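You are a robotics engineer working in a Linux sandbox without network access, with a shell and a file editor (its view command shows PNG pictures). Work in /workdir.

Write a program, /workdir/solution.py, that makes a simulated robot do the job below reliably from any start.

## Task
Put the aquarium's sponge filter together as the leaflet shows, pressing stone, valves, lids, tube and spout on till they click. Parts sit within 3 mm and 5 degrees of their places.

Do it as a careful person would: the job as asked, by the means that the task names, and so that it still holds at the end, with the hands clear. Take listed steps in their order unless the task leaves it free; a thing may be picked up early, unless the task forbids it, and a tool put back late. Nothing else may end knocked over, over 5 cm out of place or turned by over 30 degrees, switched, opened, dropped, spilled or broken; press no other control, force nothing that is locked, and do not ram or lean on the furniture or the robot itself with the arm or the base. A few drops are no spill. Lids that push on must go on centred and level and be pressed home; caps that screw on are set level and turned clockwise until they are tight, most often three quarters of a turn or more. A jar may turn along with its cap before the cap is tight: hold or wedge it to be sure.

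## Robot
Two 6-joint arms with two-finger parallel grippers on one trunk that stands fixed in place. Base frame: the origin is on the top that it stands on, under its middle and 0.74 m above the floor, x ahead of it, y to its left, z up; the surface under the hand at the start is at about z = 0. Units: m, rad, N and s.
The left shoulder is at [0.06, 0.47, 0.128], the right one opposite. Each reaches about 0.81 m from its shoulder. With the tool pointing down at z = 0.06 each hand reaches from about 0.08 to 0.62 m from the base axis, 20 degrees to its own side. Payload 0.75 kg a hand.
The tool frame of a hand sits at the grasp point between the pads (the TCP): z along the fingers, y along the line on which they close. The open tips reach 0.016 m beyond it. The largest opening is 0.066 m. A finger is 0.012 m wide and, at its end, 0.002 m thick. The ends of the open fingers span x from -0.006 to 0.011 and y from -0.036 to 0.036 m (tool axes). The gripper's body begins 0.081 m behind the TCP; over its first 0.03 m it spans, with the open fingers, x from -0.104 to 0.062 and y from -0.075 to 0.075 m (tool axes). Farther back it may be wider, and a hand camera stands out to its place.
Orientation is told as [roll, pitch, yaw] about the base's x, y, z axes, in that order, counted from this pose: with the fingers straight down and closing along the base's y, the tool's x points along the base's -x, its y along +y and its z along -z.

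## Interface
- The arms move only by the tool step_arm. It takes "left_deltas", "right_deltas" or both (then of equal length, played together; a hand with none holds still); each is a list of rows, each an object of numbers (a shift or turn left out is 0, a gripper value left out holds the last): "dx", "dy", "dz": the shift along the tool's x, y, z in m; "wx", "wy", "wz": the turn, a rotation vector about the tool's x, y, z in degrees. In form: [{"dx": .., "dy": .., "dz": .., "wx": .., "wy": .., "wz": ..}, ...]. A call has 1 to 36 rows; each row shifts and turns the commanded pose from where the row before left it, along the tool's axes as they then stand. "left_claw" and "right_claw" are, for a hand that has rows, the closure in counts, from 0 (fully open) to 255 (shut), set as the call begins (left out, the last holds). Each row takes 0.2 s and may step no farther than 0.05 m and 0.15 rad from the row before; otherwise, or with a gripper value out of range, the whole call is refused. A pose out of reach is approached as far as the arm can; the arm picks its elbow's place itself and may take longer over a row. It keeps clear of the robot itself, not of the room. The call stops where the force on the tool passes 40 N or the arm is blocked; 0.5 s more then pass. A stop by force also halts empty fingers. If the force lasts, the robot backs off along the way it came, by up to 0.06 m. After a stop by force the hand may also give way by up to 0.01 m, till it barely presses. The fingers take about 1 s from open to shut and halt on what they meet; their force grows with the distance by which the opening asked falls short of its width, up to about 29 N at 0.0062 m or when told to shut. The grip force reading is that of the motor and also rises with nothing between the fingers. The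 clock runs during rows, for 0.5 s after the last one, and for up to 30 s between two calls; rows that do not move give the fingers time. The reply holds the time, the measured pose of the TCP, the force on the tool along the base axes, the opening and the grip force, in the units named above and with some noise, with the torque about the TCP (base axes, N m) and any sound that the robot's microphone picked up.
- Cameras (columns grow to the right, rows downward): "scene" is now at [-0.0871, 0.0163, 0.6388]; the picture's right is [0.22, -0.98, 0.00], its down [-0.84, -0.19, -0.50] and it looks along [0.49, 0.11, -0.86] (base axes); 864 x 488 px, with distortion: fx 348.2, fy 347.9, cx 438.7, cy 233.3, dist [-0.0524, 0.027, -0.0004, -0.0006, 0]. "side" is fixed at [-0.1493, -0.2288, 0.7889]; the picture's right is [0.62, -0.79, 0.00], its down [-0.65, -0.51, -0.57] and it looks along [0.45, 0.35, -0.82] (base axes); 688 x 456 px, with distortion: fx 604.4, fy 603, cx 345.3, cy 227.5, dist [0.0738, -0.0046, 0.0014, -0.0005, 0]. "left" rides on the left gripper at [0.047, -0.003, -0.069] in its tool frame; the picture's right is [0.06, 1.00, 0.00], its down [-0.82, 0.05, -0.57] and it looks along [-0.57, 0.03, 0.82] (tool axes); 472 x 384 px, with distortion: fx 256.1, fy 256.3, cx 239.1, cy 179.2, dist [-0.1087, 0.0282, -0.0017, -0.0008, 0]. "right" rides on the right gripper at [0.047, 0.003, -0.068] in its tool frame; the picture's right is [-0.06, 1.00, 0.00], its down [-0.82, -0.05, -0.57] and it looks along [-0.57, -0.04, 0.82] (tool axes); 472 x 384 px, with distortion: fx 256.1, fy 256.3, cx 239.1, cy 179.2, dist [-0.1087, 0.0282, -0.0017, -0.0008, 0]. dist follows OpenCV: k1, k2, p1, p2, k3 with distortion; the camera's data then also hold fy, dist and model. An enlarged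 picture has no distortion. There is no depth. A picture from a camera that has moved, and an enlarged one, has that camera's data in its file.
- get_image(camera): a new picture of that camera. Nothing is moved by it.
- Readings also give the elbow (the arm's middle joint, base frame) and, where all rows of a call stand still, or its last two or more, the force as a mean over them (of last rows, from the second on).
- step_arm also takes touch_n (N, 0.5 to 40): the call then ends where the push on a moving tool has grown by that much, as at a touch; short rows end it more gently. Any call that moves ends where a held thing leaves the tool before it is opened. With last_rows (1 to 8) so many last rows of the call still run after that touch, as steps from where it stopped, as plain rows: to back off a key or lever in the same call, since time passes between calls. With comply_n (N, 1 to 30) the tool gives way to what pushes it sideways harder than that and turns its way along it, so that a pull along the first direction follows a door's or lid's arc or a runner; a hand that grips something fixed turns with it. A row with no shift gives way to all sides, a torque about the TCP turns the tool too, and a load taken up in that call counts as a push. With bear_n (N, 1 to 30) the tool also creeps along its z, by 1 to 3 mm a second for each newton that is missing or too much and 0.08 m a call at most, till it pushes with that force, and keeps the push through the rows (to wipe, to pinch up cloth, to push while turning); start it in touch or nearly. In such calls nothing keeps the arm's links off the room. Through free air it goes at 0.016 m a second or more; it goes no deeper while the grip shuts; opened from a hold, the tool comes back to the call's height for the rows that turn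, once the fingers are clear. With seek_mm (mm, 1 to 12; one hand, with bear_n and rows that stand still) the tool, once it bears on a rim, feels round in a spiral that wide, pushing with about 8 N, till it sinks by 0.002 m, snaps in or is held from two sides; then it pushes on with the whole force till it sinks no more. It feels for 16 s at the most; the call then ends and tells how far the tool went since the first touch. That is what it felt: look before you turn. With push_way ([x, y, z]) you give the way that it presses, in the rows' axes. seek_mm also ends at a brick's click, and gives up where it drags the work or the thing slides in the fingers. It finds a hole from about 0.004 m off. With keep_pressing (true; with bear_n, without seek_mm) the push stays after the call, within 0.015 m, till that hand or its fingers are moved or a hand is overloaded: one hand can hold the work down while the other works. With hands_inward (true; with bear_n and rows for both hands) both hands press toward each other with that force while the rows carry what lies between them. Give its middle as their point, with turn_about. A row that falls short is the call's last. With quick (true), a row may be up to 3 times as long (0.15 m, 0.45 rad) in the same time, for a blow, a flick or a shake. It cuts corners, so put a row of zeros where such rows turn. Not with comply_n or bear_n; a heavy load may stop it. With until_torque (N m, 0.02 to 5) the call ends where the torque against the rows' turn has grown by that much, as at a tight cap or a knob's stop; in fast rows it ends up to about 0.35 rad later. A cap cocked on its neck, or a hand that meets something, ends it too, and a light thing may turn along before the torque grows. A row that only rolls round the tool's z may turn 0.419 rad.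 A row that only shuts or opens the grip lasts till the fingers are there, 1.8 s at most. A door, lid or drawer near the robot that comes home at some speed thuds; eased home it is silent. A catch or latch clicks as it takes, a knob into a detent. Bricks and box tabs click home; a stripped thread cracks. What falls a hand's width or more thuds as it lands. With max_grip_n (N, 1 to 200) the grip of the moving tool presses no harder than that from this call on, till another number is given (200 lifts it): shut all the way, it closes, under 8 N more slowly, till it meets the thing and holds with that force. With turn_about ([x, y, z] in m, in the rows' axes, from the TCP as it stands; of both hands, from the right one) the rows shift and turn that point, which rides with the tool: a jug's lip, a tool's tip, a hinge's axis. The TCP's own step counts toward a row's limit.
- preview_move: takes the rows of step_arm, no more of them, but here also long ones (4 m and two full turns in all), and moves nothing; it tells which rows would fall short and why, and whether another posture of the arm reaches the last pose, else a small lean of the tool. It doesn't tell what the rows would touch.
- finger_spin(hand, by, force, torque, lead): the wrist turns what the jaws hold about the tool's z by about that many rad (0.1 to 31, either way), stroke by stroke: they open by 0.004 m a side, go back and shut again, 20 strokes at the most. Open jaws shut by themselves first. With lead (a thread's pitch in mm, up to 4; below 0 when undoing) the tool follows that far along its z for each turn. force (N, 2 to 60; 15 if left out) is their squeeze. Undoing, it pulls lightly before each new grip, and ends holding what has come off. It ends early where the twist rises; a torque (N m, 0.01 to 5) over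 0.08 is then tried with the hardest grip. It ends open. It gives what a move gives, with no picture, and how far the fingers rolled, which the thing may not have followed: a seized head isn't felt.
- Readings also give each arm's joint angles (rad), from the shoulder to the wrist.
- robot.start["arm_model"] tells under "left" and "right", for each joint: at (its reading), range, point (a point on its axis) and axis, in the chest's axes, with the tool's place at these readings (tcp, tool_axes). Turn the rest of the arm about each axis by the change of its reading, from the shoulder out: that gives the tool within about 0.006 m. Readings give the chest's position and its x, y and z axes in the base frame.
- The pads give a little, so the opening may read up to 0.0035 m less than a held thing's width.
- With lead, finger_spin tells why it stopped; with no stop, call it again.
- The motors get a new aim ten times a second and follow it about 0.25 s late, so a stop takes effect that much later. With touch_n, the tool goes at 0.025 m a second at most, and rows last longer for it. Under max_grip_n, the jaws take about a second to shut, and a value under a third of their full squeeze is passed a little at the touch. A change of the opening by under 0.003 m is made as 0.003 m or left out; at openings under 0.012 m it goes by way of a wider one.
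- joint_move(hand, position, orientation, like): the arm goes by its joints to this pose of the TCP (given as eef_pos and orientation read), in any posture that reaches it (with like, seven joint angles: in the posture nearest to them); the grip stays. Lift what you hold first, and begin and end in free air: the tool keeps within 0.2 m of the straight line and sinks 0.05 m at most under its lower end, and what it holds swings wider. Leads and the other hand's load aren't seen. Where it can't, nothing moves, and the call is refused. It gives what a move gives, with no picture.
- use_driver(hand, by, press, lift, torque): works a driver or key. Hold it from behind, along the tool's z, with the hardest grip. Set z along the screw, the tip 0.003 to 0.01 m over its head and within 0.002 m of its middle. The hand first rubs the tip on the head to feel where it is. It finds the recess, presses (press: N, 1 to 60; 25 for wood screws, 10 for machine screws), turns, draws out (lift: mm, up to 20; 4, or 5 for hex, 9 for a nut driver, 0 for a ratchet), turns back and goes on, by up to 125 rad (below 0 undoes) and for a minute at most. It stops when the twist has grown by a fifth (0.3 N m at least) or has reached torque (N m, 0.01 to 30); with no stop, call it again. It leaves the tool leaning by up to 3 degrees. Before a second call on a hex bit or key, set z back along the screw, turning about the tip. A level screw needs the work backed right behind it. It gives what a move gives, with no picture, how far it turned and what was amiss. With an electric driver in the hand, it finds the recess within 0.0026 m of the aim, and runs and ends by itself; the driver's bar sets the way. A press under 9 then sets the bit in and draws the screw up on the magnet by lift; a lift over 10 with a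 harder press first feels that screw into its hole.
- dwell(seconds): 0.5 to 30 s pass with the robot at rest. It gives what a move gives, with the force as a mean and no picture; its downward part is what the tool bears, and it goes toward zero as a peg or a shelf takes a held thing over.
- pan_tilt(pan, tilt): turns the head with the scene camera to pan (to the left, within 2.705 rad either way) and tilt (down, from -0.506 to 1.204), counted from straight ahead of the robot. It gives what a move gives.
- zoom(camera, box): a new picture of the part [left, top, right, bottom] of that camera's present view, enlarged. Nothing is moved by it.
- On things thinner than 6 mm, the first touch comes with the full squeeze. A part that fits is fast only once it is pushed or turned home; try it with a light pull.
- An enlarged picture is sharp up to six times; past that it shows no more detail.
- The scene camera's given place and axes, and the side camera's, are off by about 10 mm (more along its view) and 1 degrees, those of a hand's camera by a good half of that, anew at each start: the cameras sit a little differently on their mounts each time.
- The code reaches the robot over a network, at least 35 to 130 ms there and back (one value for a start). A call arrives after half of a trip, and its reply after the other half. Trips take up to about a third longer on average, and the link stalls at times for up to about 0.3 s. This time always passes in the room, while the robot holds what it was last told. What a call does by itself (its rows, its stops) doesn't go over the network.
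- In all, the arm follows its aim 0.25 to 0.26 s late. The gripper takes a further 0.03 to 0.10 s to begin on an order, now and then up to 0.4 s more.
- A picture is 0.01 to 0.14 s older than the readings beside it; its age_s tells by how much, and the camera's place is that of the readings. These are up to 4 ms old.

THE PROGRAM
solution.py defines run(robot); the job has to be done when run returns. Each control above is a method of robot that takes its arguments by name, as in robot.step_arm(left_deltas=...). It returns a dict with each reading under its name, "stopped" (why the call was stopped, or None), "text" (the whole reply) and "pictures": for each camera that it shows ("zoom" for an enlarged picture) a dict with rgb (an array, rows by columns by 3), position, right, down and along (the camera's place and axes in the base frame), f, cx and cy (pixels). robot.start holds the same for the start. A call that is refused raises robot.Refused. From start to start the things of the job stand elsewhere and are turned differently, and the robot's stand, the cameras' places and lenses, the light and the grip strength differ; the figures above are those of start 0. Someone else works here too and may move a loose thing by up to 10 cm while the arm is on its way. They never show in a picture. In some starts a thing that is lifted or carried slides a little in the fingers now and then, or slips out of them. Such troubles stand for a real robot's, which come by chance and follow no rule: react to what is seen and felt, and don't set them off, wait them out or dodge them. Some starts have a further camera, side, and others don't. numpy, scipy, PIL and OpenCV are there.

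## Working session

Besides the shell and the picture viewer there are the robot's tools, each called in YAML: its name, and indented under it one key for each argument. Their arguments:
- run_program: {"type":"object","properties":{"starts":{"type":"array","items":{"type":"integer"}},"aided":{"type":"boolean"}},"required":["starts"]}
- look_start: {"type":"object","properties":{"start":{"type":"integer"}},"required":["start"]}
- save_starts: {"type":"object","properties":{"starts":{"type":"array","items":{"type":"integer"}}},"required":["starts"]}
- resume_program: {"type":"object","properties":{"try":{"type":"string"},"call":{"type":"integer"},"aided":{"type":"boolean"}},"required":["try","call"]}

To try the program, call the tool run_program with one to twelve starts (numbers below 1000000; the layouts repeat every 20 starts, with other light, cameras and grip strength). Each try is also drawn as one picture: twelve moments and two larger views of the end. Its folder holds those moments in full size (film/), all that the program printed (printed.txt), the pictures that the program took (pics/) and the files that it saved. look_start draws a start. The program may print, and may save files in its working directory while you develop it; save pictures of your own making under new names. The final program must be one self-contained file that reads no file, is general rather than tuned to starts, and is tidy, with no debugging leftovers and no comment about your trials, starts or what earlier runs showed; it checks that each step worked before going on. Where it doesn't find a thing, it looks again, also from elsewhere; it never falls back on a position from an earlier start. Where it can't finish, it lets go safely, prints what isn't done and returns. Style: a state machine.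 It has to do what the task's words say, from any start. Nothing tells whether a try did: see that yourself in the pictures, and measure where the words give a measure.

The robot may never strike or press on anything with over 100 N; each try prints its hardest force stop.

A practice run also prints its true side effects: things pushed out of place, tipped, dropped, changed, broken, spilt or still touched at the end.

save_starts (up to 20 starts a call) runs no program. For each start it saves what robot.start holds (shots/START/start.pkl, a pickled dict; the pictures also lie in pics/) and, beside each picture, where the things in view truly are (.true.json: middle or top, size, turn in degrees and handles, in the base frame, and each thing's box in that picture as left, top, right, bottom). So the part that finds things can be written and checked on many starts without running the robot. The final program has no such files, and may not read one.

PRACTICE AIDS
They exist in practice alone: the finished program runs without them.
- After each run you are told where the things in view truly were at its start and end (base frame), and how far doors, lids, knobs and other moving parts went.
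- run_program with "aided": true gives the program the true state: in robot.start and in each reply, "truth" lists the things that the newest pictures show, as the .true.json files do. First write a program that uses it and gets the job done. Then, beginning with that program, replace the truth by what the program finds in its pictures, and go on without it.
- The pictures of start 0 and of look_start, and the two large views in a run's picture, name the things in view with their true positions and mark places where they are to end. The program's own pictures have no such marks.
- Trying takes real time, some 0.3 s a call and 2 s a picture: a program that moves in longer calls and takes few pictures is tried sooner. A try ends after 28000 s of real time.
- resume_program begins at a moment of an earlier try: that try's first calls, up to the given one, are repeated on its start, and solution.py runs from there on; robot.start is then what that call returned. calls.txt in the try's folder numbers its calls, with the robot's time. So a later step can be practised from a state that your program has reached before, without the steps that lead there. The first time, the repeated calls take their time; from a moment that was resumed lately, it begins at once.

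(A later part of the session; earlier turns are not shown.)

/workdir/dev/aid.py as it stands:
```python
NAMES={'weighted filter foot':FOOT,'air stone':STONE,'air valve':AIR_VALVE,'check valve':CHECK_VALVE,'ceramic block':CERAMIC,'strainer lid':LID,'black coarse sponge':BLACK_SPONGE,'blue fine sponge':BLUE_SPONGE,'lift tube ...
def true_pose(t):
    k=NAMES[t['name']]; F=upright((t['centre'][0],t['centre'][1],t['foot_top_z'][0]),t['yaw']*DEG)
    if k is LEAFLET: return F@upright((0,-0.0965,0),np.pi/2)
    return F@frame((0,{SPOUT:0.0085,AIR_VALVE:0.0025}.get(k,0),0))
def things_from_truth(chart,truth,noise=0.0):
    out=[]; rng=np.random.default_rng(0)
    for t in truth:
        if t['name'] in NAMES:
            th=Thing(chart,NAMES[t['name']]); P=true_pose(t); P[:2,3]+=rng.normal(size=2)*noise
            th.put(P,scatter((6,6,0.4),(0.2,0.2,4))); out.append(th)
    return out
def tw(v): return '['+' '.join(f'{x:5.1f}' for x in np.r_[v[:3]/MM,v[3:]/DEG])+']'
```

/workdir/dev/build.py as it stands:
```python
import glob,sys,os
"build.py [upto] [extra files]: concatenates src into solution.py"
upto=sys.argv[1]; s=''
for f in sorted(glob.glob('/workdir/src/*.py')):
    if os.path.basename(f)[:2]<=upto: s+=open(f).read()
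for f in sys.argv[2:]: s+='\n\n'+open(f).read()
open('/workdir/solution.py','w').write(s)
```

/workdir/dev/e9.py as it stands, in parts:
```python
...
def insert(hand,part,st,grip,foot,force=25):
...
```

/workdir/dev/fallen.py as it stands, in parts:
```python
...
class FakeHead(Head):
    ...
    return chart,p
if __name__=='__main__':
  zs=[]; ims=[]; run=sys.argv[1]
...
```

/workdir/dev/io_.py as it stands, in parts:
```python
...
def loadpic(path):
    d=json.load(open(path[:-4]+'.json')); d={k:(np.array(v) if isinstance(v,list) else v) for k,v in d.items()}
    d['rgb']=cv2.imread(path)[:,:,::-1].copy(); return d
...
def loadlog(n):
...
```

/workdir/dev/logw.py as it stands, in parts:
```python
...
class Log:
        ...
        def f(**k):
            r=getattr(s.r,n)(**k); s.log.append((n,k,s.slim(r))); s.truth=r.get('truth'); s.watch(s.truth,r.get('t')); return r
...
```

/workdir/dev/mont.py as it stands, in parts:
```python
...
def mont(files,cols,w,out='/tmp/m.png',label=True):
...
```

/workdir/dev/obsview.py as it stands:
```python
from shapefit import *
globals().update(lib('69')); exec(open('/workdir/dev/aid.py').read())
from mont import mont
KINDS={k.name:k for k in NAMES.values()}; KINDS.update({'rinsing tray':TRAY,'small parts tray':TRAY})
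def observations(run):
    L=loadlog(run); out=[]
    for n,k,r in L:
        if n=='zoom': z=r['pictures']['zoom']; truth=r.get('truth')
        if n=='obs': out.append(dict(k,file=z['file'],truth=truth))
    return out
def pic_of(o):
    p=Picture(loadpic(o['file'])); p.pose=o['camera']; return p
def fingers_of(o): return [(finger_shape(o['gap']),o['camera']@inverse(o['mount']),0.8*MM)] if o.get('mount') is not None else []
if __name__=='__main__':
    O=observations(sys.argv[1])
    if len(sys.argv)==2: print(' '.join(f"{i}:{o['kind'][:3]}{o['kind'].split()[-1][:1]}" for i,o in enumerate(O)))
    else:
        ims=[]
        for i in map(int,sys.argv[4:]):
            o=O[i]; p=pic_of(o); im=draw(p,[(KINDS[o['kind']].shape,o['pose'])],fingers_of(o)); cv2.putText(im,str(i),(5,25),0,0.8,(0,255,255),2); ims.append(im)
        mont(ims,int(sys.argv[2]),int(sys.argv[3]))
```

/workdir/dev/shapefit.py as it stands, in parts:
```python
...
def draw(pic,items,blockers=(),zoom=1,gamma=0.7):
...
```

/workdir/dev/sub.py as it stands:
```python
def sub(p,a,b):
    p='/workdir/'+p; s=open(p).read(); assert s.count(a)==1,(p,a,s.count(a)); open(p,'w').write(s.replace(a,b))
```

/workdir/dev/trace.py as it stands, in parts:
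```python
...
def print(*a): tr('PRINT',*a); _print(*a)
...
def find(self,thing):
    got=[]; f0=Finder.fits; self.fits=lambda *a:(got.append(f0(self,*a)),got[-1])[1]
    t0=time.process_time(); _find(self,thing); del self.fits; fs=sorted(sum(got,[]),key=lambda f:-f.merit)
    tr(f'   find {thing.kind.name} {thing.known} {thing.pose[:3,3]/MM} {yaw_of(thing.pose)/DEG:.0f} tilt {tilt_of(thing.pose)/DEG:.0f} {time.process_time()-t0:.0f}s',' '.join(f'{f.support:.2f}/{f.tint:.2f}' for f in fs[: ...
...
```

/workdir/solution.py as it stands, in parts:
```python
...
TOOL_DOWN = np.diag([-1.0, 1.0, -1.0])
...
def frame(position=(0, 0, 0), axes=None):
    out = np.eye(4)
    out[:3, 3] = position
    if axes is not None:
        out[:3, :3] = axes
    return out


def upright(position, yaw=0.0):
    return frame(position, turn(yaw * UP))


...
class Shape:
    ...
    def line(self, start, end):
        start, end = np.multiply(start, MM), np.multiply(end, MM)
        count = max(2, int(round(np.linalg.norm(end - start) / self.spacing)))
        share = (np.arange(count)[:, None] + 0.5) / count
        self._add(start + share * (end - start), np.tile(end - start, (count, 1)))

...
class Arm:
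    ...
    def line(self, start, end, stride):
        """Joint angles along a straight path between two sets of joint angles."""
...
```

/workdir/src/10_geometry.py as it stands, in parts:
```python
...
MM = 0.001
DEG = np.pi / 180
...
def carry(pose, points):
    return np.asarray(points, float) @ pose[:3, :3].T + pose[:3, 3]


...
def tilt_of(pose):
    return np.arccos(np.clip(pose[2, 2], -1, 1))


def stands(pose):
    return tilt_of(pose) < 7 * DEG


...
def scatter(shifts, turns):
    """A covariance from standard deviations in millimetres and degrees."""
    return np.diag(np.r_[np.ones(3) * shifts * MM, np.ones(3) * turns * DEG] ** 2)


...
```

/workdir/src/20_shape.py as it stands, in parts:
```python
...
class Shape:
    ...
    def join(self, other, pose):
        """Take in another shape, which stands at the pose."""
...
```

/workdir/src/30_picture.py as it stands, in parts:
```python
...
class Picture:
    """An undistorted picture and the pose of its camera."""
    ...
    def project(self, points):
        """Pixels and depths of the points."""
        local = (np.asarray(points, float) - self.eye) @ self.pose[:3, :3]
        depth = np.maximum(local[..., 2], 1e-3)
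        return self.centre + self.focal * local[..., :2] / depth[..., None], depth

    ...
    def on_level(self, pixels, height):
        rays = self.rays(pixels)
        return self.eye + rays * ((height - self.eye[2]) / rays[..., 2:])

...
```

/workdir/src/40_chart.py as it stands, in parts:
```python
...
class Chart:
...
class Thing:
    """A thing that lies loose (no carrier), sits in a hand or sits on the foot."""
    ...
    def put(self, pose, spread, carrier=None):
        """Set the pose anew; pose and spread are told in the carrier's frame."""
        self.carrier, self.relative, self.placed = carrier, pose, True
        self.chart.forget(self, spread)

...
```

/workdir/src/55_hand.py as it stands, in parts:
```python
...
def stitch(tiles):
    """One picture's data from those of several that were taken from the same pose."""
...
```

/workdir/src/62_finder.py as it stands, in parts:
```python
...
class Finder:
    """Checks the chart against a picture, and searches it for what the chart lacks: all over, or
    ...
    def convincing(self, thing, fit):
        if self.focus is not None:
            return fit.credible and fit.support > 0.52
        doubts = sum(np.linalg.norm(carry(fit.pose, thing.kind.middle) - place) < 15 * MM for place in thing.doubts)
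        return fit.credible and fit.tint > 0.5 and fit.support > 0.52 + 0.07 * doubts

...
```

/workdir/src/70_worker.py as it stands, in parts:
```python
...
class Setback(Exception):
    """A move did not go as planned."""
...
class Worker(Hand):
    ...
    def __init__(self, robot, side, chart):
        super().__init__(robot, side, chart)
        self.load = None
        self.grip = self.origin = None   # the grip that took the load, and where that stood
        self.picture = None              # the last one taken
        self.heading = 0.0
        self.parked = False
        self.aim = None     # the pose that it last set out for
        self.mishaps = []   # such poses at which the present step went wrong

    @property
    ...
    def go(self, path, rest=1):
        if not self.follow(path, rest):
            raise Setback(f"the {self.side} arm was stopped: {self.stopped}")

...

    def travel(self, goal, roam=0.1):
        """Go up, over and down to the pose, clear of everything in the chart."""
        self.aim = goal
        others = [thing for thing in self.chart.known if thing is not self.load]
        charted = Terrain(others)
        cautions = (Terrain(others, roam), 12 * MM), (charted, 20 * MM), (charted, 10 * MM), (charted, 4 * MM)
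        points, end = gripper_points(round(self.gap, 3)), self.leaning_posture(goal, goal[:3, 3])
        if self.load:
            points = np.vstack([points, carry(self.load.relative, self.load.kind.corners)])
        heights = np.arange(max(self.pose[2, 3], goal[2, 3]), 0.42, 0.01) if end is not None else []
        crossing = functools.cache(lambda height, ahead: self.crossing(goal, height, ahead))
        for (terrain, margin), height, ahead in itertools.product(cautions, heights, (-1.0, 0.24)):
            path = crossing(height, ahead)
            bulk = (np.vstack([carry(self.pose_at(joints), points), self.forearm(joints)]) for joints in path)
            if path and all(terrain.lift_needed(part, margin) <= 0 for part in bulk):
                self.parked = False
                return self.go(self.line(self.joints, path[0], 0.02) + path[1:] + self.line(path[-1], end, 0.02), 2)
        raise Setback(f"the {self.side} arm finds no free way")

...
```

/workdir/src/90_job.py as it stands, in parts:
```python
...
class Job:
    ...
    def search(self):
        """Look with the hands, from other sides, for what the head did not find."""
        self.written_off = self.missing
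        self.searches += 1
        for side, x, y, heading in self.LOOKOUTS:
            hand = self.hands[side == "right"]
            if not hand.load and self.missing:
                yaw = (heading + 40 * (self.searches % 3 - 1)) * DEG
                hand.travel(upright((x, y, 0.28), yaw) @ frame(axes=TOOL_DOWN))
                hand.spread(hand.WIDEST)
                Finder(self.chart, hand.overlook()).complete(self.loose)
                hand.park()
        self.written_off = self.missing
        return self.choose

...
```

```bash
cd /workdir; grep -nE "^== (search|give|examine)|PRINT|find " runs/021_start54/trace.txt | tail -30 | cut -c1-200; cat dev/logw.py; cat dev/io_.py | head -60
```

```text
743:PRINT Setback: the blue sponge is no longer in the fingers
754:   find blue sponge False [352.56  20.33  -0.  ] 7 tilt 0 4s  T(346,21,b-1,tilt25,yaw-92)
755:== search blue sponge t=1107 call=784
759:   find blue sponge True [388.78  12.83  35.82] -175 tilt 94 4s 0.79/0.99 0.79/0.99 0.79/0.98 T(346,21,b-1,tilt25,yaw-92)
762:== examine blue sponge t=1132 call=791
768:   find blue sponge False [363.02  14.2    0.  ] 23 tilt 0 1s  T(346,21,b-1,tilt25,yaw-92)
769:PRINT Setback: the blue sponge is not where it seemed to be
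779:   find blue sponge False [352.57  20.33  -0.  ] 7 tilt 0 18s  T(346,21,b-1,tilt25,yaw-92)
780:== search blue sponge t=1156 call=812
783:   find blue sponge False [352.57  20.33  -0.  ] 7 tilt 0 0s  T(346,21,b-1,tilt25,yaw-92)
787:   find blue sponge False [352.57  20.33  -0.  ] 7 tilt 0 0s  T(346,21,b-1,tilt25,yaw-92)
789:PRINT Setback: the left arm finds no free way
798:   find blue sponge False [352.57  20.33  -0.  ] 7 tilt 0 4s  T(346,21,b-1,tilt25,yaw-92)
800:== give_up blue sponge t=1202 call=836
802:PRINT SKIPPED blue sponge
810:   find blue sponge False [352.57  20.33  -0.  ] 7 tilt 0 4s  T(346,21,b-1,tilt25,yaw-92)
811:== search lift tube t=1215 call=846
815:   find blue sponge True [389.38  10.71  35.03] -175 tilt 94 4s 0.89/0.99 0.89/0.99 0.83/0.98 T(346,21,b-1,tilt25,yaw-92)
818:== examine lift tube t=1240 call=853
824:   find blue sponge False [367.83  11.69   0.  ] 23 tilt 0 1s  T(346,21,b-1,tilt25,yaw-92)
825:PRINT Setback: the blue sponge is not where it seemed to be
835:   find blue sponge False [365.17  25.7   -0.  ] 0 tilt 0 4s  T(346,21,b-1,tilt25,yaw-92)
836:== search lift tube t=1262 call=874
839:   find blue sponge False [365.17  25.7   -0.  ] 0 tilt 0 0s  T(346,21,b-1,tilt25,yaw-92)
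843:   find blue sponge False [365.17  25.7   -0.  ] 0 tilt 0 0s  T(346,21,b-1,tilt25,yaw-92)
845:PRINT Setback: the left arm finds no free way
854:   find blue sponge False [365.17  25.7   -0.  ] 0 tilt 0 4s  T(346,21,b-1,tilt25,yaw-92)
965:   find blue sponge False [365.16  25.71  -0.  ] 0 tilt 0 3s  T(346,21,b-1,tilt25,yaw-92)
997:   find blue sponge False [364.54  16.47  -0.  ] 0 tilt 0 3s  T(346,21,b-1,tilt25,yaw-92)
1048:   find blue sponge False [367.09  16.94  -0.  ] 0 tilt 0 3s  T(346,21,b0,tilt25,yaw-92)
import pickle, time
np.set_printoptions(precision=2,suppress=True,linewidth=170)
class Log:
    def __init__(s,robot):
        s.r=robot; s.start=robot.start; s.log=[('start',{},s.slim(robot.start))]; s.Refused=robot.Refused; s.truth=robot.start.get('truth')
    def slim(s,r):
        r=dict(r)
        if 'pictures' in r: r['pictures']={c:{k:v for k,v in p.items() if k!='rgb'} for c,p in r['pictures'].items()}
        return r
    def __getattr__(s,n):
        def f(**k):
            r=getattr(s.r,n)(**k); s.log.append((n,k,s.slim(r))); s.truth=r.get('truth'); s.watch(s.truth,r.get('t')); return r
        return f
    def mark(s,name,**k): s.log.append((name,k,{}))
    def save(s): pickle.dump(s.log,open('log.pkl','wb'))
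def run(robot):
    robot=Log(robot)
    try: main(robot)
    finally: robot.save()
import json,cv2,numpy as np,glob,pickle,os,sys
np.set_printoptions(precision=3,suppress=True,linewidth=170)
def lib(upto='99'):
    g={}
    for f in sorted(glob.glob('/workdir/src/*.py')):
        if os.path.basename(f)[:2]<=upto: exec(compile(open(f).read(),f,'exec'),g)
    return g
def loadpic(path):
    d=json.load(open(path[:-4]+'.json')); d={k:(np.array(v) if isinstance(v,list) else v) for k,v in d.items()}
    d['rgb']=cv2.imread(path)[:,:,::-1].copy(); return d
def rundir(n): return glob.glob(f'/workdir/runs/{int(n):03d}_*')[0]
def loadlog(n):
    "log entries with their pictures attached, in order"
    d=rundir(n); L=pickle.load(open(d+'/log.pkl','rb'))
    files=[f for f in sorted(glob.glob(d+'/pics/*.png'),key=lambda f:int(os.path.basename(f).split('_')[0])) if not os.path.basename(f).startswith('000')]
    i=0
    for n_,k,r in L[1:]:
        for c,p in r.get('pictures',{}).items():
            p['file']=files[i]; i+=1
    return L
def rundir(n):
    if isinstance(n,str) and '_' in n: a,b=n.split('_'); return f'/workdir/runs/{int(a):03d}_start{b}'
    return glob.glob(f'/workdir/runs/{int(n):03d}_*')[0]
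```

```bash
cd /workdir/dev; cat > refind.py <<'E'
"refind.py RUN kind t0 t1: the finder on the logged head panoramas and close views between two robot times"
from fallen import *
def views(run,t0,t1):
    L=loadlog(run); zs=[]; t=0; last=None; out=[]
    for i,(n,k,r) in enumerate(L):
        t=r.get('t',t)
        if n=='zoom': zs.append(r['pictures']['zoom']); truth=r.get('truth')
        if n=='obs' and t0<=t<=t1:
            nxt=L[i+1][0]
            if k['side']=='scene' and nxt!='obs': out.append(('head',t,zs[-9:],k,truth))
            if k['state']=='examine' and nxt=='zoom' and (L[i+2][0]!='obs' or L[i+2][1]['kind']==sys.argv[2]): out.append(('close',t,[L[i+1][2]['pictures']['zoom']],k,truth))
    return out
if __name__=='__main__':
    kind=KINDS[sys.argv[2]]; ims=[]
    for what,t,tiles,k,truth in views(sys.argv[1],float(sys.argv[3]),float(sys.argv[4])):
        chart=Chart(); p=Picture(stitch([loadpic(z['file']) for z in tiles]) if what=='head' else loadpic(tiles[0]['file']))
        p.pose=k['camera']; p.source=FakeHead(chart,p.pose); p.source.own_blockers=lambda:fingers_of(k)
        for n,P in k['others']+[(k['kind'],k['post'])]:
            if n!=kind.name or (stands(P) and P[2,3]>0.008): Thing(chart,KINDS[n]).put(P,scatter(1,1))
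        th=Thing(chart,kind); F=Finder(chart,p,None if what=='head' else p.on_level(p.size/2,0.02)); got=[]; f0=F.fits
        F.fits=lambda *a:(got.append(f0(*a)),got[-1])[1]
        t0=time.time(); F.find(th)
        print(what,f"t={t:.0f} {th.known} {(th.middle/MM).round()} tilt {tilt_of(th.pose)/DEG:.0f} {time.time()-t0:.0f}s",' | '.join(' '.join(f"{f.support:.2f}/{f.tint:.2f}@{np.linalg.norm(carry(f.pose,kind.middle)-th.middle)/MM:.0f},{tilt_of(f.pose)/DEG:.0f}" for f in sorted(g,key=lambda f:-f.merit)[:3]) for g in got),flush=True)
        p.pose=p.source.camera; im=draw(p,[(kind.shape,th.pose)])
        if what=='head':
            u=p.project(th.middle)[0].astype(int); h=130; im=cv2.copyMakeBorder(im,h,h,h,h,0)[u[1]:u[1]+2*h,u[0]:u[0]+2*h]
        ims.append(cv2.resize(im,(320,280)))
    mont(ims,5,320)
E
(python3 refind.py 21_54 "blue sponge" 1090 1270 > /tmp/a.txt 2>&1; cp /tmp/m.png /tmp/m54.png) ; cat /tmp/a.txt; timeout 400 python3 refind.py 21_55 "ceramic block" 730 860
```

```text
head t=1107 True [348.  26.  41.] tilt 25 9s 0.88/1.00@2,25 0.88/1.00@2,25 0.87/1.00@2,25 |  |  | 0.88/1.00@2,25 0.88/1.00@2,25 0.87/1.00@2,25
close t=1142 True [349.  25.  41.] tilt 25 3s 0.88/1.00@1,25 0.60/1.00@5,24 |  |  | 0.88/1.00@1,25 0.60/1.00@5,24
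head t=1156 True [348.  25.  41.] tilt 25 8s 0.88/1.00@2,25 0.88/1.00@2,25 0.88/1.00@2,25 |  |  | 0.88/1.00@2,25 0.88/1.00@2,25 0.88/1.00@2,25
head t=1202 True [348.  25.  41.] tilt 25 9s 0.88/1.00@2,25 0.88/1.00@2,25 0.87/1.00@2,25 |  |  | 0.88/1.00@2,25 0.88/1.00@2,25 0.87/1.00@2,25
head t=1215 True [348.  25.  41.] tilt 25 9s 0.88/1.00@2,25 0.88/1.00@2,25 0.87/1.00@2,25 |  |  | 0.88/1.00@2,25 0.88/1.00@2,25 0.87/1.00@2,25
close t=1248 True [349.  26.  41.] tilt 25 3s 0.87/1.00@1,25 0.59/1.00@7,25 0.57/0.90@25,103 | 0.57/0.90@25,103 |  | 0.87/1.00@1,25 0.59/1.00@7,25
head t=1262 True [348.  25.  41.] tilt 25 10s 0.88/1.00@2,25 0.88/1.00@2,25 0.88/1.00@2,25 |  |  | 0.88/1.00@2,25 0.88/1.00@2,25 0.88/1.00@2,25
head t=746 True [314.  12.  25.] tilt 35 134s 0.81/0.90@0,35 0.80/0.89@1,35 0.80/0.90@1,35 | 0.68/1.00@58,88 0.65/0.96@9,102 0.65/0.96@10,102 |  | 0.81/0.90@0,35 0.80/0.89@1,35 0.80/0.90@1,35
close t=785 True [313.  13.  27.] tilt 126 3s 0.58/0.92@4,128 |  |  | 0.58/0.92@4,128
head t=800 True [315.  13.  25.] tilt 35 154s 0.81/0.90@1,35 0.81/0.89@1,35 0.81/0.90@1,35 | 0.71/0.96@8,108 0.69/1.00@58,88 0.66/0.96@10,102 |  | 0.81/0.90@1,35 0.81/0.89@1,35 0.81/0.90@1,35
close t=841 False [306.  13.  25.] tilt 30 3s  |  |  | 
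```

```bash
cd /workdir; git status 2>/dev/null | head -3; sed -n '/def find/,$p' src/62_finder.py; ls -la /tmp/m.png /tmp/m54.png
```

```text
    def find(self, thing):
        """Search for the thing standing; failing a clear match, lying and leaning too."""
        kind, terrain = thing.kind, Terrain(self.chart.known)
        self.picture.pose = self.picture.source.camera
        fits = self.fits(thing, kind.stances(), self.LOOSE, terrain, 8)
        if kind.lying and (self.focus is not None or not any(fit.support > 0.62 for fit in fits)):
            fits += self.fits(thing, kind.tumbles(kind.lying.tilts), self.FALLEN, terrain, 16)
            fits += self.fits(thing, kind.stances(), self.FALLEN, terrain, 4)
            if self.focus is not None or thing.doubts or not any(fit.support > 0.72 for fit in fits):
                fits += self.fits(thing, kind.tumbles(self.PROPPED), self.FALLEN, terrain, 12)
        for fit in sorted(fits, key=lambda fit: -fit.merit - 0.15 * fit.worst_tint)[:1]:
            pose = upright(fit.pose[:3, 3], yaw_of(fit.pose)) if stands(fit.pose) else fit.pose
            pose = self.grounded(kind, pose, terrain)
            if pose is not None:
                thing.put(pose, self.LOOSE if stands(pose) else self.FALLEN)
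                if not self.chart.observe(thing, self.picture):
                    thing.lose()
-rw-r--r-- 1 agent agent 809689 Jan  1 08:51 /tmp/m.png
-rw-r--r-- 1 agent agent 809689 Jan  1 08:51 /tmp/m54.png
```

View /tmp/m.png

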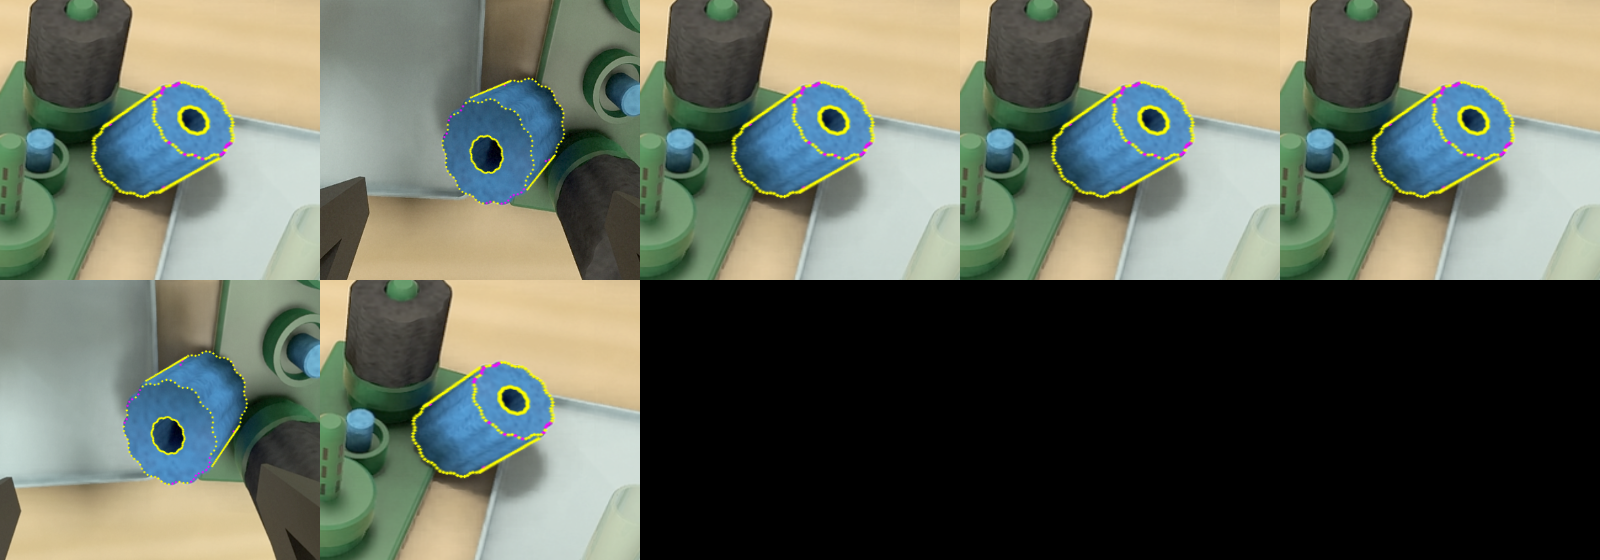

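```bash
cd /workdir; python3 - <<'E'
import sys
sys.path.insert(0,'/workdir/dev')
from sub import sub
sub('src/70_worker.py','''    def travel(self, goal, roam=0.1):
        """Go up, over and down to the pose, clear of everything in the chart."""
        self.aim = goal
        others =''','''    def travel(self, goal, roam=0.1):
        self.aim, path = goal, self.route(goal, roam)
        if not path:
            raise Setback(f"the {self.side} arm finds no free way")
        self.parked = False
        self.go(path, 2)

    def route(self, goal, roam=0.1):
        """Joint angles along a way up, over and down to the pose, clear of everything in the chart."""
        others =''')
sub('src/70_worker.py','''                self.parked = False
                return self.go(self.line(self.joints, path[0], 0.02) + path[1:] + self.line(path[-1], end, 0.02), 2)
        raise Setback(f"the {self.side} arm finds no free way")
''','''                return self.line(self.joints, path[0], 0.02) + path[1:] + self.line(path[-1], end, 0.02)
        return []
''')
sub('src/90_job.py','''            hand = self.hands[side == "right"]
            if not hand.load and self.missing:
                yaw = (heading + 40 * (self.searches % 3 - 1)) * DEG
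                hand.travel(upright((x, y, 0.28), yaw) @ frame(axes=TOOL_DOWN))
''','''            hand, yaw = self.hands[side == "right"], (heading + 40 * (self.searches % 3 - 1)) * DEG
            lookout = upright((x, y, 0.28), yaw) @ frame(axes=TOOL_DOWN)
            if self.missing and not hand.load and hand.route(lookout):
                hand.travel(lookout)
''')
sub('src/62_finder.py','0.52 + 0.07 * doubts','0.52 + 0.1 * doubts')
E
python3 dev/build.py 99 dev/logw.py dev/aid.py dev/trace.py; python3 -c "import ast;ast.parse(open('solution.py').read())"; cp -r src bak/src_022; cd dev; timeout 500 python3 plan0.py 0 3 7 9 12
```

```text
0 cer:l5 cer:l9 str:(150,10,p0,0)l0 blu:(150,-20,p0,0)l0 lif:l3 spo:(136,-33,p0,0)l4 12s
3 cer:l5 cer:r13 str:(130,50,p0,0)l0 blu:(140,10,p0,0)l0 lif:(140,20,p0,0)l0 spo:(140,-31,p0,0)l5 17s
7 cer:l5 cer:l10 str:(150,-50,p0,0)l0 blu:(150,10,p0,0)l0 lif:l1 spo:(149,-40,p0,1)l6 11s
9 cer:l5 cer:l11 str:(150,-20,p0,0)l0 blu:(150,-20,p0,0)l0 lif:l3 spo:(116,-43,p0,0)l3 11s
12 cer:l5 cer:r11 blu:(300,0,p0,0)l0 lif:(160,-20,p0,0)l0 spo:(309,0,p0,1)l8 12s
```

run_program:
  starts: [47,49,56,57]
  aided: true

```text
start 47: the program ran to its end; ended at 1103 s after 841 calls; force stops 0; side effects: none; picture: runs/022_start47/film.png
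truly, at the start (base frame, m): weighted filter foot middle [0.221, 0.133, 0.019], turned -162.0 degrees; ceramic block middle [0.365, 0.173, 0.018], turned 125.0 degrees; black coarse sponge middle [0.341, 0.322, 0.037], turned -106.0 degrees; ceramic block middle [0.307, -0.002, 0.022], turned -91.0 degrees; blue fine sponge middle [0.363, -0.053, 0.037], turned -91.0 degrees; strainer lid middle [0.293, 0.408, 0.052], turned -87.0 degrees; strainer lid middle [0.312, -0.119, 0.052], turned -91.0 degrees; air stone middle [0.221, 0.408, 0.019], turned -87.0 degrees; lift tube middle [0.241, -0.019, 0.074], turned -91.0 degrees; outlet spout middle [0.231, -0.099, 0.028], turned -91.0 degrees; air valve middle [0.221, 0.346, 0.021], turned -87.0 degrees; check valve middle [0.227, 0.284, 0.023], turned -87.0 degrees; rinsing tray middle [0.301, -0.06, 0.011], turned -91.0 degrees; filter leaflet middle [0.592, 0.065, 0.133], turned -90.0 degrees; small parts tray middle [0.284, 0.349, 0.006], turned -87.0 degrees
truly, at the end (base frame, m): weighted filter foot middle [0.22, 0.133, 0.019], turned -162.0 degrees; ceramic block middle [0.272, 0.15, 0.03], turned 138.0 degrees; black coarse sponge middle [0.271, 0.15, 0.086], turned -133.0 degrees; ceramic block middle [0.169, 0.118, 0.03], turned -165.0 degrees; blue fine sponge middle [0.169, 0.117, 0.086], turned -60.0 degrees; strainer lid middle [0.272, 0.15, 0.078], turned -131.0 degrees; strainer lid middle [0.169, 0.117, 0.078], turned -46.0 degrees; air stone middle [0.22, 0.133, 0.041], turned -133.0 degrees; lift tube middle [0.22, 0.133, 0.096], turned -1.0 degrees; outlet spout middle [0.217, 0.141, 0.176], turned -162.0 degrees; air valve middle [0.209, 0.167, 0.041], turned -162.0 degrees; check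 valve middle [0.21, 0.165, 0.069], turned -105.0 degrees; green soccer jersey middle [0.153, 0.826, 0.032], its own corners (two of the hem, then the upper outer ends) [[0.161, 0.808, 0.021], [0.167, 0.829, 0.001], [0.093, 0.845, 0.001], [0.257, 0.85, 0.007]], the middle of its top edge [0.156, 0.888, 0.001], 19% lying open; small parts tray middle [0.283, 0.351, 0.006], turned -88.0 degrees

start 49: the program ran to its end; ended at 1067 s after 836 calls; force stops 0; side effects: none; picture: runs/022_start49/film.png
truly, at the start (base frame, m): weighted filter foot middle [0.223, 0.124, 0.019], turned 41.0 degrees; ceramic block middle [0.412, 0.143, 0.018], turned -26.0 degrees; black coarse sponge middle [0.308, 0.317, 0.037], turned 145.0 degrees; ceramic block middle [0.311, -0.028, 0.022], turned -91.0 degrees; blue fine sponge middle [0.367, -0.079, 0.037], turned -91.0 degrees; strainer lid middle [0.304, 0.405, 0.052], turned -95.0 degrees; strainer lid middle [0.316, -0.144, 0.052], turned -91.0 degrees; air stone middle [0.233, 0.416, 0.019], turned -95.0 degrees; lift tube middle [0.246, -0.045, 0.074], turned -91.0 degrees; outlet spout middle [0.236, -0.125, 0.028], turned -91.0 degrees; air valve middle [0.225, 0.355, 0.021], turned -95.0 degrees; check valve middle [0.221, 0.293, 0.023], turned -95.0 degrees; rinsing tray middle [0.305, -0.086, 0.011], turned -91.0 degrees; filter leaflet middle [0.618, 0.068, 0.133], turned -92.0 degrees; small parts tray middle [0.287, 0.349, 0.006], turned -95.0 degrees
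truly, at the end (base frame, m): weighted filter foot middle [0.222, 0.125, 0.019], turned 41.0 degrees; ceramic block middle [0.181, 0.09, 0.03], turned -101.0 degrees; black coarse sponge middle [0.181, 0.09, 0.086], turned 91.0 degrees; ceramic block middle [0.264, 0.16, 0.03], turned -149.0 degrees; blue fine sponge middle [0.263, 0.161, 0.086], turned -14.0 degrees; strainer lid middle [0.181, 0.09, 0.078], turned -168.0 degrees; strainer lid middle [0.263, 0.16, 0.078], turned -25.0 degrees; air stone middle [0.222, 0.125, 0.041], turned 165.0 degrees; lift tube middle [0.222, 0.125, 0.096], turned -151.0 degrees; outlet spout middle [0.228, 0.119, 0.176], turned 41.0 degrees; air valve middle [0.246, 0.098, 0.041], turned 41.0 degrees; check valve middle [0.244, 0.1, 0.069], turned -125.0 degrees; green soccer jersey middle [0.153, 0.826, 0.032], its own corners (two of the hem, then the upper outer ends) [[0.161, 0.808, 0.021], [0.167, 0.829, 0.001], [0.093, 0.845, 0.001], [0.257, 0.85, 0.007]], the middle of its top edge [0.156, 0.888, 0.001], 19% lying open; small parts tray middle [0.285, 0.351, 0.006], turned -96.0 degrees

start 56: the program ran to its end; ended at 1095 s after 838 calls; force stops 0; side effects: none; picture: runs/022_start56/film.png
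truly, at the start (base frame, m): weighted filter foot middle [0.191, 0.172, 0.019], turned -178.0 degrees; ceramic block middle [0.289, 0.292, 0.022], turned -92.0 degrees; black coarse sponge middle [0.347, 0.34, 0.037], turned -92.0 degrees; ceramic block middle [0.307, -0.043, 0.022], turned -91.0 degrees; blue fine sponge middle [0.363, -0.094, 0.037], turned -91.0 degrees; strainer lid middle [0.299, 0.407, 0.052], turned -92.0 degrees; strainer lid middle [0.312, -0.159, 0.052], turned -91.0 degrees; air stone middle [0.227, 0.413, 0.019], turned -92.0 degrees; lift tube middle [0.242, -0.06, 0.074], turned -91.0 degrees; outlet spout middle [0.232, -0.14, 0.028], turned -91.0 degrees; air valve middle [0.222, 0.352, 0.021], turned -92.0 degrees; check valve middle [0.223, 0.289, 0.023], turned -92.0 degrees; rinsing tray middle [0.301, -0.101, 0.011], turned -91.0 degrees; small parts tray middle [0.285, 0.35, 0.006], turned -92.0 degrees; filter leaflet middle [0.641, 0.048, 0.133], turned -91.0 degrees
truly, at the end (base frame, m): weighted filter foot middle [0.191, 0.172, 0.019], turned -178.0 degrees; ceramic block middle [0.245, 0.175, 0.03], turned -137.0 degrees; black coarse sponge middle [0.245, 0.175, 0.086], turned -119.0 degrees; ceramic block middle [0.138, 0.171, 0.03], turned 165.0 degrees; blue fine sponge middle [0.138, 0.17, 0.086], turned -179.0 degrees; strainer lid middle [0.245, 0.174, 0.078], turned -121.0 degrees; strainer lid middle [0.138, 0.17, 0.078], turned -45.0 degrees; air stone middle [0.191, 0.172, 0.041], turned -151.0 degrees; lift tube middle [0.191, 0.172, 0.096], turned 0.0 degrees; outlet spout middle [0.191, 0.181, 0.176], turned -178.0 degrees; air valve middle [0.19, 0.208, 0.041], turned -178.0 degrees; check valve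 middle [0.19, 0.205, 0.069], turned -105.0 degrees; green soccer jersey middle [0.153, 0.826, 0.032], its own corners (two of the hem, then the upper outer ends) [[0.161, 0.808, 0.021], [0.167, 0.829, 0.001], [0.093, 0.845, 0.001], [0.257, 0.85, 0.007]], the middle of its top edge [0.156, 0.888, 0.001], 19% lying open; small parts tray middle [0.285, 0.35, 0.006], turned -92.0 degrees
Setback: the blue sponge is not where it was

start 57: the program ran to its end; ended at 1190 s after 887 calls; force stops 0; side effects: none; picture: runs/022_start57/film.png
truly, at the start (base frame, m): weighted filter foot middle [0.239, 0.102, 0.019], turned -19.0 degrees; ceramic block middle [0.405, 0.164, 0.018], turned 145.0 degrees; black coarse sponge middle [0.278, 0.317, 0.037], turned 114.0 degrees; ceramic block middle [0.308, -0.032, 0.022], turned -93.0 degrees; blue fine sponge middle [0.362, -0.086, 0.037], turned -93.0 degrees; strainer lid middle [0.294, 0.398, 0.052], turned -94.0 degrees; strainer lid middle [0.308, -0.149, 0.052], turned -93.0 degrees; air stone middle [0.222, 0.408, 0.019], turned -94.0 degrees; lift tube middle [0.242, -0.047, 0.074], turned -93.0 degrees; outlet spout middle [0.228, -0.126, 0.028], turned -93.0 degrees; air valve middle [0.215, 0.346, 0.021], turned -94.0 degrees; check valve middle [0.213, 0.284, 0.023], turned -94.0 degrees; rinsing tray middle [0.299, -0.09, 0.011], turned -93.0 degrees; filter leaflet middle [0.592, 0.199, 0.133], turned -98.0 degrees; small parts tray middle [0.278, 0.342, 0.006], turned -94.0 degrees
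truly, at the end (base frame, m): weighted filter foot middle [0.239, 0.103, 0.019], turned -18.0 degrees; ceramic block middle [0.187, 0.12, 0.03], turned 100.0 degrees; black coarse sponge middle [0.187, 0.12, 0.086], turned 88.0 degrees; ceramic block middle [0.29, 0.086, 0.03], turned -90.0 degrees; blue fine sponge middle [0.29, 0.085, 0.086], turned -15.0 degrees; strainer lid middle [0.187, 0.12, 0.078], turned -94.0 degrees; strainer lid middle [0.29, 0.086, 0.078], turned -3.0 degrees; air stone middle [0.239, 0.103, 0.041], turned -148.0 degrees; lift tube middle [0.239, 0.103, 0.096], turned -52.0 degrees; outlet spout middle [0.236, 0.095, 0.176], turned -18.0 degrees; air valve middle [0.227, 0.069, 0.041], turned -18.0 degrees; check valve middle [0.228, 0.071, 0.069], turned -180.0 degrees; green soccer jersey middle [0.153, 0.826, 0.032], its own corners (two of the hem, then the upper outer ends) [[0.161, 0.808, 0.021], [0.167, 0.829, 0.001], [0.093, 0.845, 0.001], [0.257, 0.85, 0.007]], the middle of its top edge [0.156, 0.888, 0.001], 19% lying open; small parts tray middle [0.275, 0.343, 0.006], turned -94.0 degrees
Setback: the ceramic block is not where it was
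```

View /workdir/runs/022_start57/film.png

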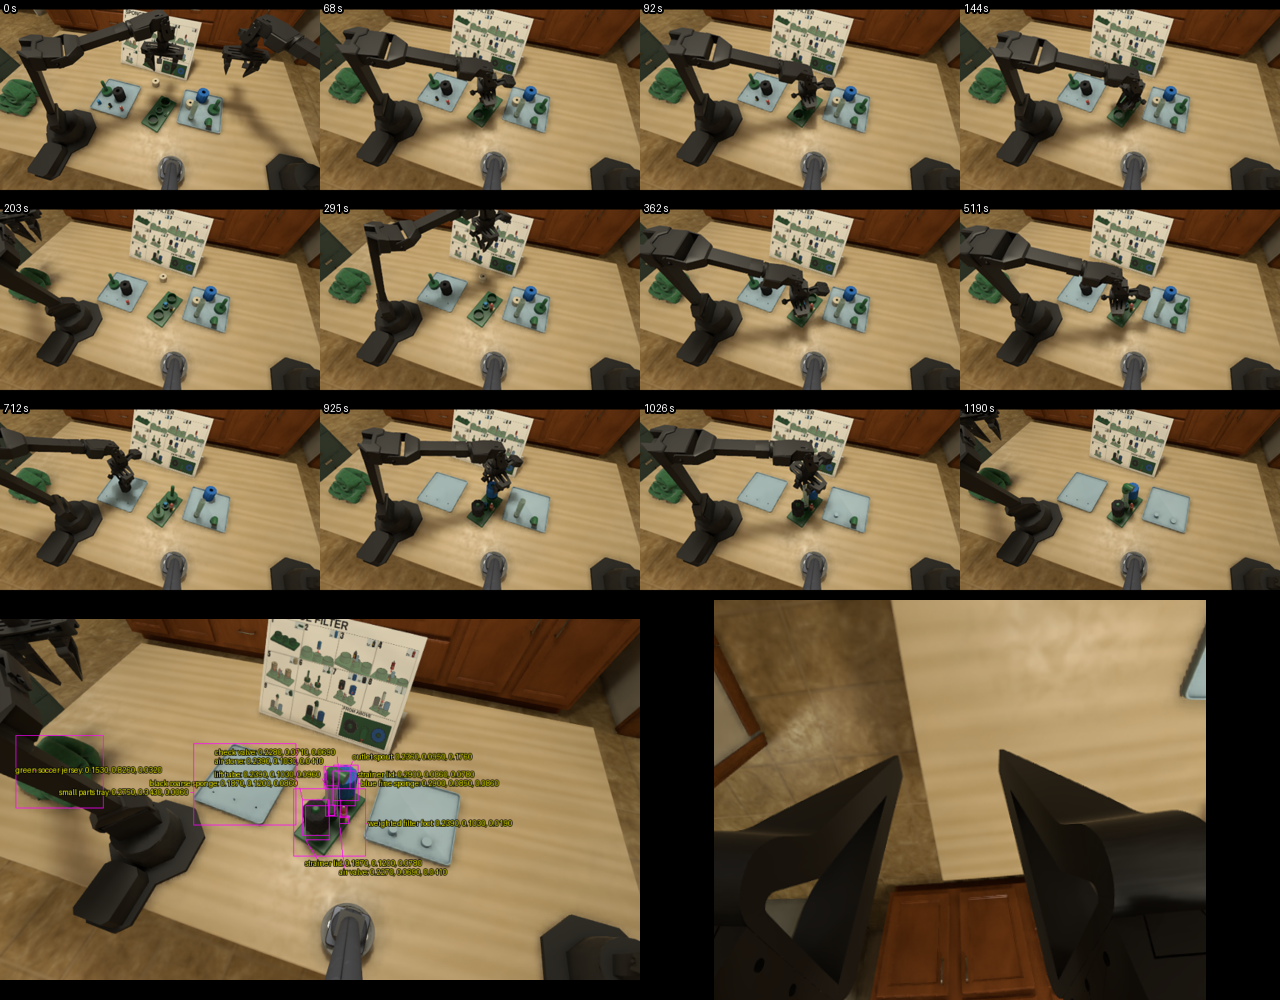

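```bash
cd /workdir; for s in 47 49 56 57; do echo "--- $s"; grep -E "^== (search|give|push|examine|recover)|PRINT" runs/022_start$s/trace.txt | cut -c1-160; echo "snaps $(grep -c '!!.*snap' runs/022_start$s/trace.txt) other: $(grep '!!' runs/022_start$s/trace.txt | grep -v snap | cut -c1-100)"; grep "^==" runs/022_start$s/trace.txt | tail -1; grep "find " runs/022_start$s/trace.txt | awk '{print}' | cut -c1-130 | head -18; done
```

```text
--- 47
snaps 7 other: 
== report  t=1102 call=841 mem=488
   find foot True [226.13 129.83   0.01] -162 tilt 0 16s 0.78/0.92 0.74/0.92 T(221,133,b0,tilt0,yaw-162)
   find leaflet True [503.41  61.28   2.03] -2 tilt 0 5s 0.69/0.88 0.57/0.85 None
   find tray True [306.13 -63.76  -0.04] -2 tilt 0 5s 0.77/1.00 0.77/1.00 0.71/1.00 T(284,349,b0,tilt0,yaw-87)
   find tray True [291.18 344.68   0.04] 2 tilt 0 4s 0.71/1.00 0.71/1.00 0.66/1.00 T(284,349,b0,tilt0,yaw-87)
   find spout True [ 244.96 -102.05    3.98] -91 tilt 0 9s 0.75/0.80 T(231,-99,b4,tilt0,yaw-91)
   find strainer lid True [ 316.58 -122.28    3.94] -0 tilt 0 2s 0.84/0.96 0.84/0.93 T(312,-119,b4,tilt0,yaw-91)
   find strainer lid True [303.54 404.66   3.91] -0 tilt 0 0s 0.84/0.94 T(293,408,b4,tilt0,yaw-87)
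   find black sponge True [350.65 317.95   4.03] 29 tilt 0 1s 0.90/0.98 0.90/0.98 T(341,322,b4,tilt0,yaw-106)
   find blue sponge True [368.35 -57.58   4.  ] 28 tilt 0 1s 0.82/0.99 0.82/0.99 T(363,-53,b4,tilt0,yaw-91)
   find ceramic block True [373.34 168.73  -0.04] -0 tilt 0 1s 0.67/0.92 0.65/0.91 T(365,173,b0,tilt0,yaw125)
   find ceramic block True [313.04  -6.09   3.97] -0 tilt 0 1s 0.65/0.91 T(307,-2,b4,tilt0,yaw-91)
   find air valve True [233.52 343.95   3.96] -87 tilt 0 7s 0.75/0.69 0.65/0.57 0.64/0.55 T(221,346,b4,tilt0,yaw-87)
   find lift tube True [247.88 -22.51   4.  ] -0 tilt 0 3s 0.69/0.99 T(241,-19,b4,tilt0,yaw-91)
   find air stone True [231.05 405.7    4.01] 0 tilt 0 0s 0.80/0.89 T(221,408,b4,tilt0,yaw-87)
   find check valve True [235.83 281.9    3.96] -0 tilt 0 0s 0.78/0.68 T(227,284,b4,tilt0,yaw-87)
--- 49
snaps 7 other: 
== report  t=1066 call=836 mem=500
   find foot True [217.15 129.29   0.02] 41 tilt 0 16s 0.74/0.85 0.69/0.86 T(223,124,b0,tilt0,yaw41)
   find leaflet True [516.13  79.39   2.03] -3 tilt 0 5s 0.83/0.88 0.60/0.86 None
   find tray True [279.46 353.7    0.07] -6 tilt 0 5s 0.83/1.00 0.83/1.00 0.74/1.00 T(287,349,b0,tilt0,yaw-95)
   find tray True [300.   -80.02  -0.05] -1 tilt 0 3s 0.72/1.00 0.71/1.00 T(287,349,b0,tilt0,yaw-95)
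   find spout True [ 239.7  -119.25    3.98] -91 tilt 0 6s 0.75/0.78 T(236,-125,b4,tilt0,yaw-91)
   find strainer lid True [ 311.66 -138.46    3.91] -0 tilt 0 2s 0.83/0.90 0.79/0.87 0.53/0.81 T(316,-144,b4,tilt0,yaw-91)
   find strainer lid True [299.21 411.93   3.92] -0 tilt 0 0s 0.79/0.87 T(304,405,b4,tilt0,yaw-95)
   find black sponge True [303.21 323.39   3.89] 9 tilt 0 1s 0.75/1.00 0.75/0.99 T(308,317,b4,tilt0,yaw145)
   find blue sponge True [362.92 -73.17   3.95] -1 tilt 0 1s 0.76/0.98 0.76/0.97 T(367,-79,b4,tilt0,yaw-91)
   find ceramic block True [407.42 149.81   0.01] -0 tilt 0 1s 0.64/0.93 0.58/0.91 T(412,143,b0,tilt0,yaw-26)
   find ceramic block True [306.59 -22.4    4.  ] 0 tilt 0 138s 0.58/0.92 0.58/0.92 0.58/0.91 T(311,-28,b4,tilt0,yaw-91)
   find air valve True [222.07 361.29   3.94] -94 tilt 0 7s 0.71/0.72 0.60/0.61 0.54/0.63 T(225,355,b4,tilt0,yaw-95)
   find lift tube True [241.59 -39.66   4.  ] 0 tilt 0 3s 0.70/0.97 T(246,-45,b4,tilt0,yaw-91)
   find air stone True [227.66 422.95   4.  ] 0 tilt 0 0s 0.80/0.86 T(233,416,b4,tilt0,yaw-95)
   find check valve True [216.18 299.39   3.95] -0 tilt 0 0s 0.74/0.66 T(221,293,b4,tilt0,yaw-95)
--- 56
PRINT Setback: the blue sponge is not where it was
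== recover blue sponge t=712 call=548 mem=500
== examine blue sponge t=725 call=562 mem=500
snaps 7 other: 
== report  t=1094 call=838 mem=500
   find foot True [188.18 183.36  -0.02] -179 tilt 0 16s 0.76/0.93 0.76/0.92 0.72/0.93 T(191,172,b0,tilt0,yaw-178)
   find leaflet True [541.18  57.57   2.01] -2 tilt 0 5s 0.82/0.87 0.68/0.88 None
   find tray True [294.51 -90.66  -0.07] 88 tilt 0 5s 0.79/1.00 0.78/1.00 0.78/1.00 T(285,350,b0,tilt0,yaw-92)
   find tray True [281.82 358.63   0.06] -3 tilt 0 3s 0.77/1.00 0.77/1.00 T(285,350,b0,tilt0,yaw-92)
   find spout True [ 233.06 -128.82    3.97] -91 tilt 0 6s 0.81/0.77 T(232,-140,b4,tilt0,yaw-91)
   find strainer lid True [ 304.72 -149.21    3.91] -0 tilt 0 2s 0.89/0.85 0.85/0.84 T(312,-159,b4,tilt0,yaw-91)
   find strainer lid True [298.64 417.72   3.91] -0 tilt 0 0s 0.85/0.84 T(299,407,b4,tilt0,yaw-92)
   find black sponge True [345.98 349.58   4.  ] 42 tilt 0 1s 0.91/0.97 0.91/0.97 0.91/0.96 T(347,340,b4,tilt0,yaw-92)
   find blue sponge True [356.79 -84.69   3.97] -2 tilt 0 1s 0.82/0.99 0.81/0.99 T(363,-94,b4,tilt0,yaw-91)
   find ceramic block True [287.   301.82   3.99] -0 tilt 0 1s 0.72/0.89 0.64/0.89 T(289,292,b4,tilt0,yaw-92)
   find ceramic block True [301.3  -33.23   3.99] -0 tilt 0 1s 0.64/0.90 T(307,-43,b4,tilt0,yaw-91)
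   find air valve True [224.23 362.68   3.94] -91 tilt 0 6s 0.73/0.66 0.63/0.53 0.59/0.61 T(222,352,b4,tilt0,yaw-92)
   find lift tube True [236.05 -49.54   3.97] -0 tilt 0 3s 0.76/0.97 T(242,-60,b4,tilt0,yaw-91)
   find air stone True [226.52 424.52   4.  ] 0 tilt 0 0s 0.80/0.99 T(227,413,b4,tilt0,yaw-92)
   find check valve True [221.68 300.64   3.96] -0 tilt 0 0s 0.76/0.53 T(223,289,b4,tilt0,yaw-92)
   find blue sponge True [157.98 -62.33   0.04] 6 tilt 0 0s 0.82/1.00 T(156,-64,b0,tilt0,yaw-53)
   find blue sponge True [157.79 -61.98   0.04] 6 tilt 0 3s 0.79/1.00 0.79/1.00 0.79/1.00 T(156,-64,b0,tilt0,yaw-53)
--- 57
PRINT Setback: the ceramic block is not where it was
== recover ceramic block t=298 call=203 mem=487
== examine ceramic block t=311 call=217 mem=487
snaps 7 other: 
== report  t=1190 call=887 mem=487
   find foot True [238.64 108.45   0.  ] -19 tilt 0 15s 0.61/0.77 0.61/0.77 0.60/0.77 T(239,102,b0,tilt0,yaw-19)
   find leaflet True [495.94 219.41   2.03] -8 tilt 0 5s 0.76/0.86 0.64/0.90 None
   find tray True [274.23 347.05   0.09] 86 tilt 0 5s 0.86/1.00 0.86/1.00 0.70/1.00 T(278,342,b0,tilt0,yaw-94)
   find tray True [299.22 -83.44   0.03] -3 tilt 0 3s 0.75/1.00 0.70/1.00 T(278,342,b0,tilt0,yaw-94)
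   find spout True [ 238.17 -120.18    3.99] -93 tilt 0 5s 0.76/0.78 T(228,-126,b4,tilt0,yaw-93)
   find strainer lid True [ 308.86 -142.27    4.  ] 0 tilt 0 2s 0.88/0.92 0.78/0.87 T(308,-149,b4,tilt0,yaw-93)
   find strainer lid True [294.59 406.22   3.94] -0 tilt 0 0s 0.78/0.87 T(294,398,b4,tilt0,yaw-94)
   find black sponge True [278.95 325.09   3.96] 24 tilt 0 2s 0.83/1.00 0.83/0.99 0.83/0.99 T(278,317,b4,tilt0,yaw114)
   find blue sponge True [362.64 -78.92   4.05] 26 tilt 0 1s 0.84/0.99 0.84/0.99 T(362,-86,b4,tilt0,yaw-93)
   find ceramic block True [406.15 170.97   0.01] -0 tilt 0 1s 0.64/0.91 0.63/0.90 T(405,164,b0,tilt0,yaw145)
   find ceramic block True [308.89 -25.44   3.96] -0 tilt 0 1s 0.63/0.90 T(308,-32,b4,tilt0,yaw-93)
   find air valve True [218.81 354.03   3.95] -94 tilt 0 7s 0.75/0.73 0.65/0.62 0.65/0.63 T(215,346,b4,tilt0,yaw-94)
   find lift tube True [243.05 -39.79   4.02] 0 tilt 0 3s 0.72/0.95 T(242,-47,b4,tilt0,yaw-93)
   find air stone True [223.22 415.72   4.01] 0 tilt 0 0s 0.80/0.91 T(222,408,b4,tilt0,yaw-94)
   find check valve True [214.3  292.04   3.96] -0 tilt 0 0s 0.76/0.65 T(213,284,b4,tilt0,yaw-94)
   find ceramic block True [407.29 257.79  -0.  ] -0 tilt 0 1s 0.65/0.90 T(405,253,b0,tilt0,yaw145)
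   find ceramic block True [406.77 256.44  -0.02] -0 tilt 0 2s 0.76/0.78 0.76/0.78 0.76/0.78 T(405,253,b0,tilt0,yaw145)
```

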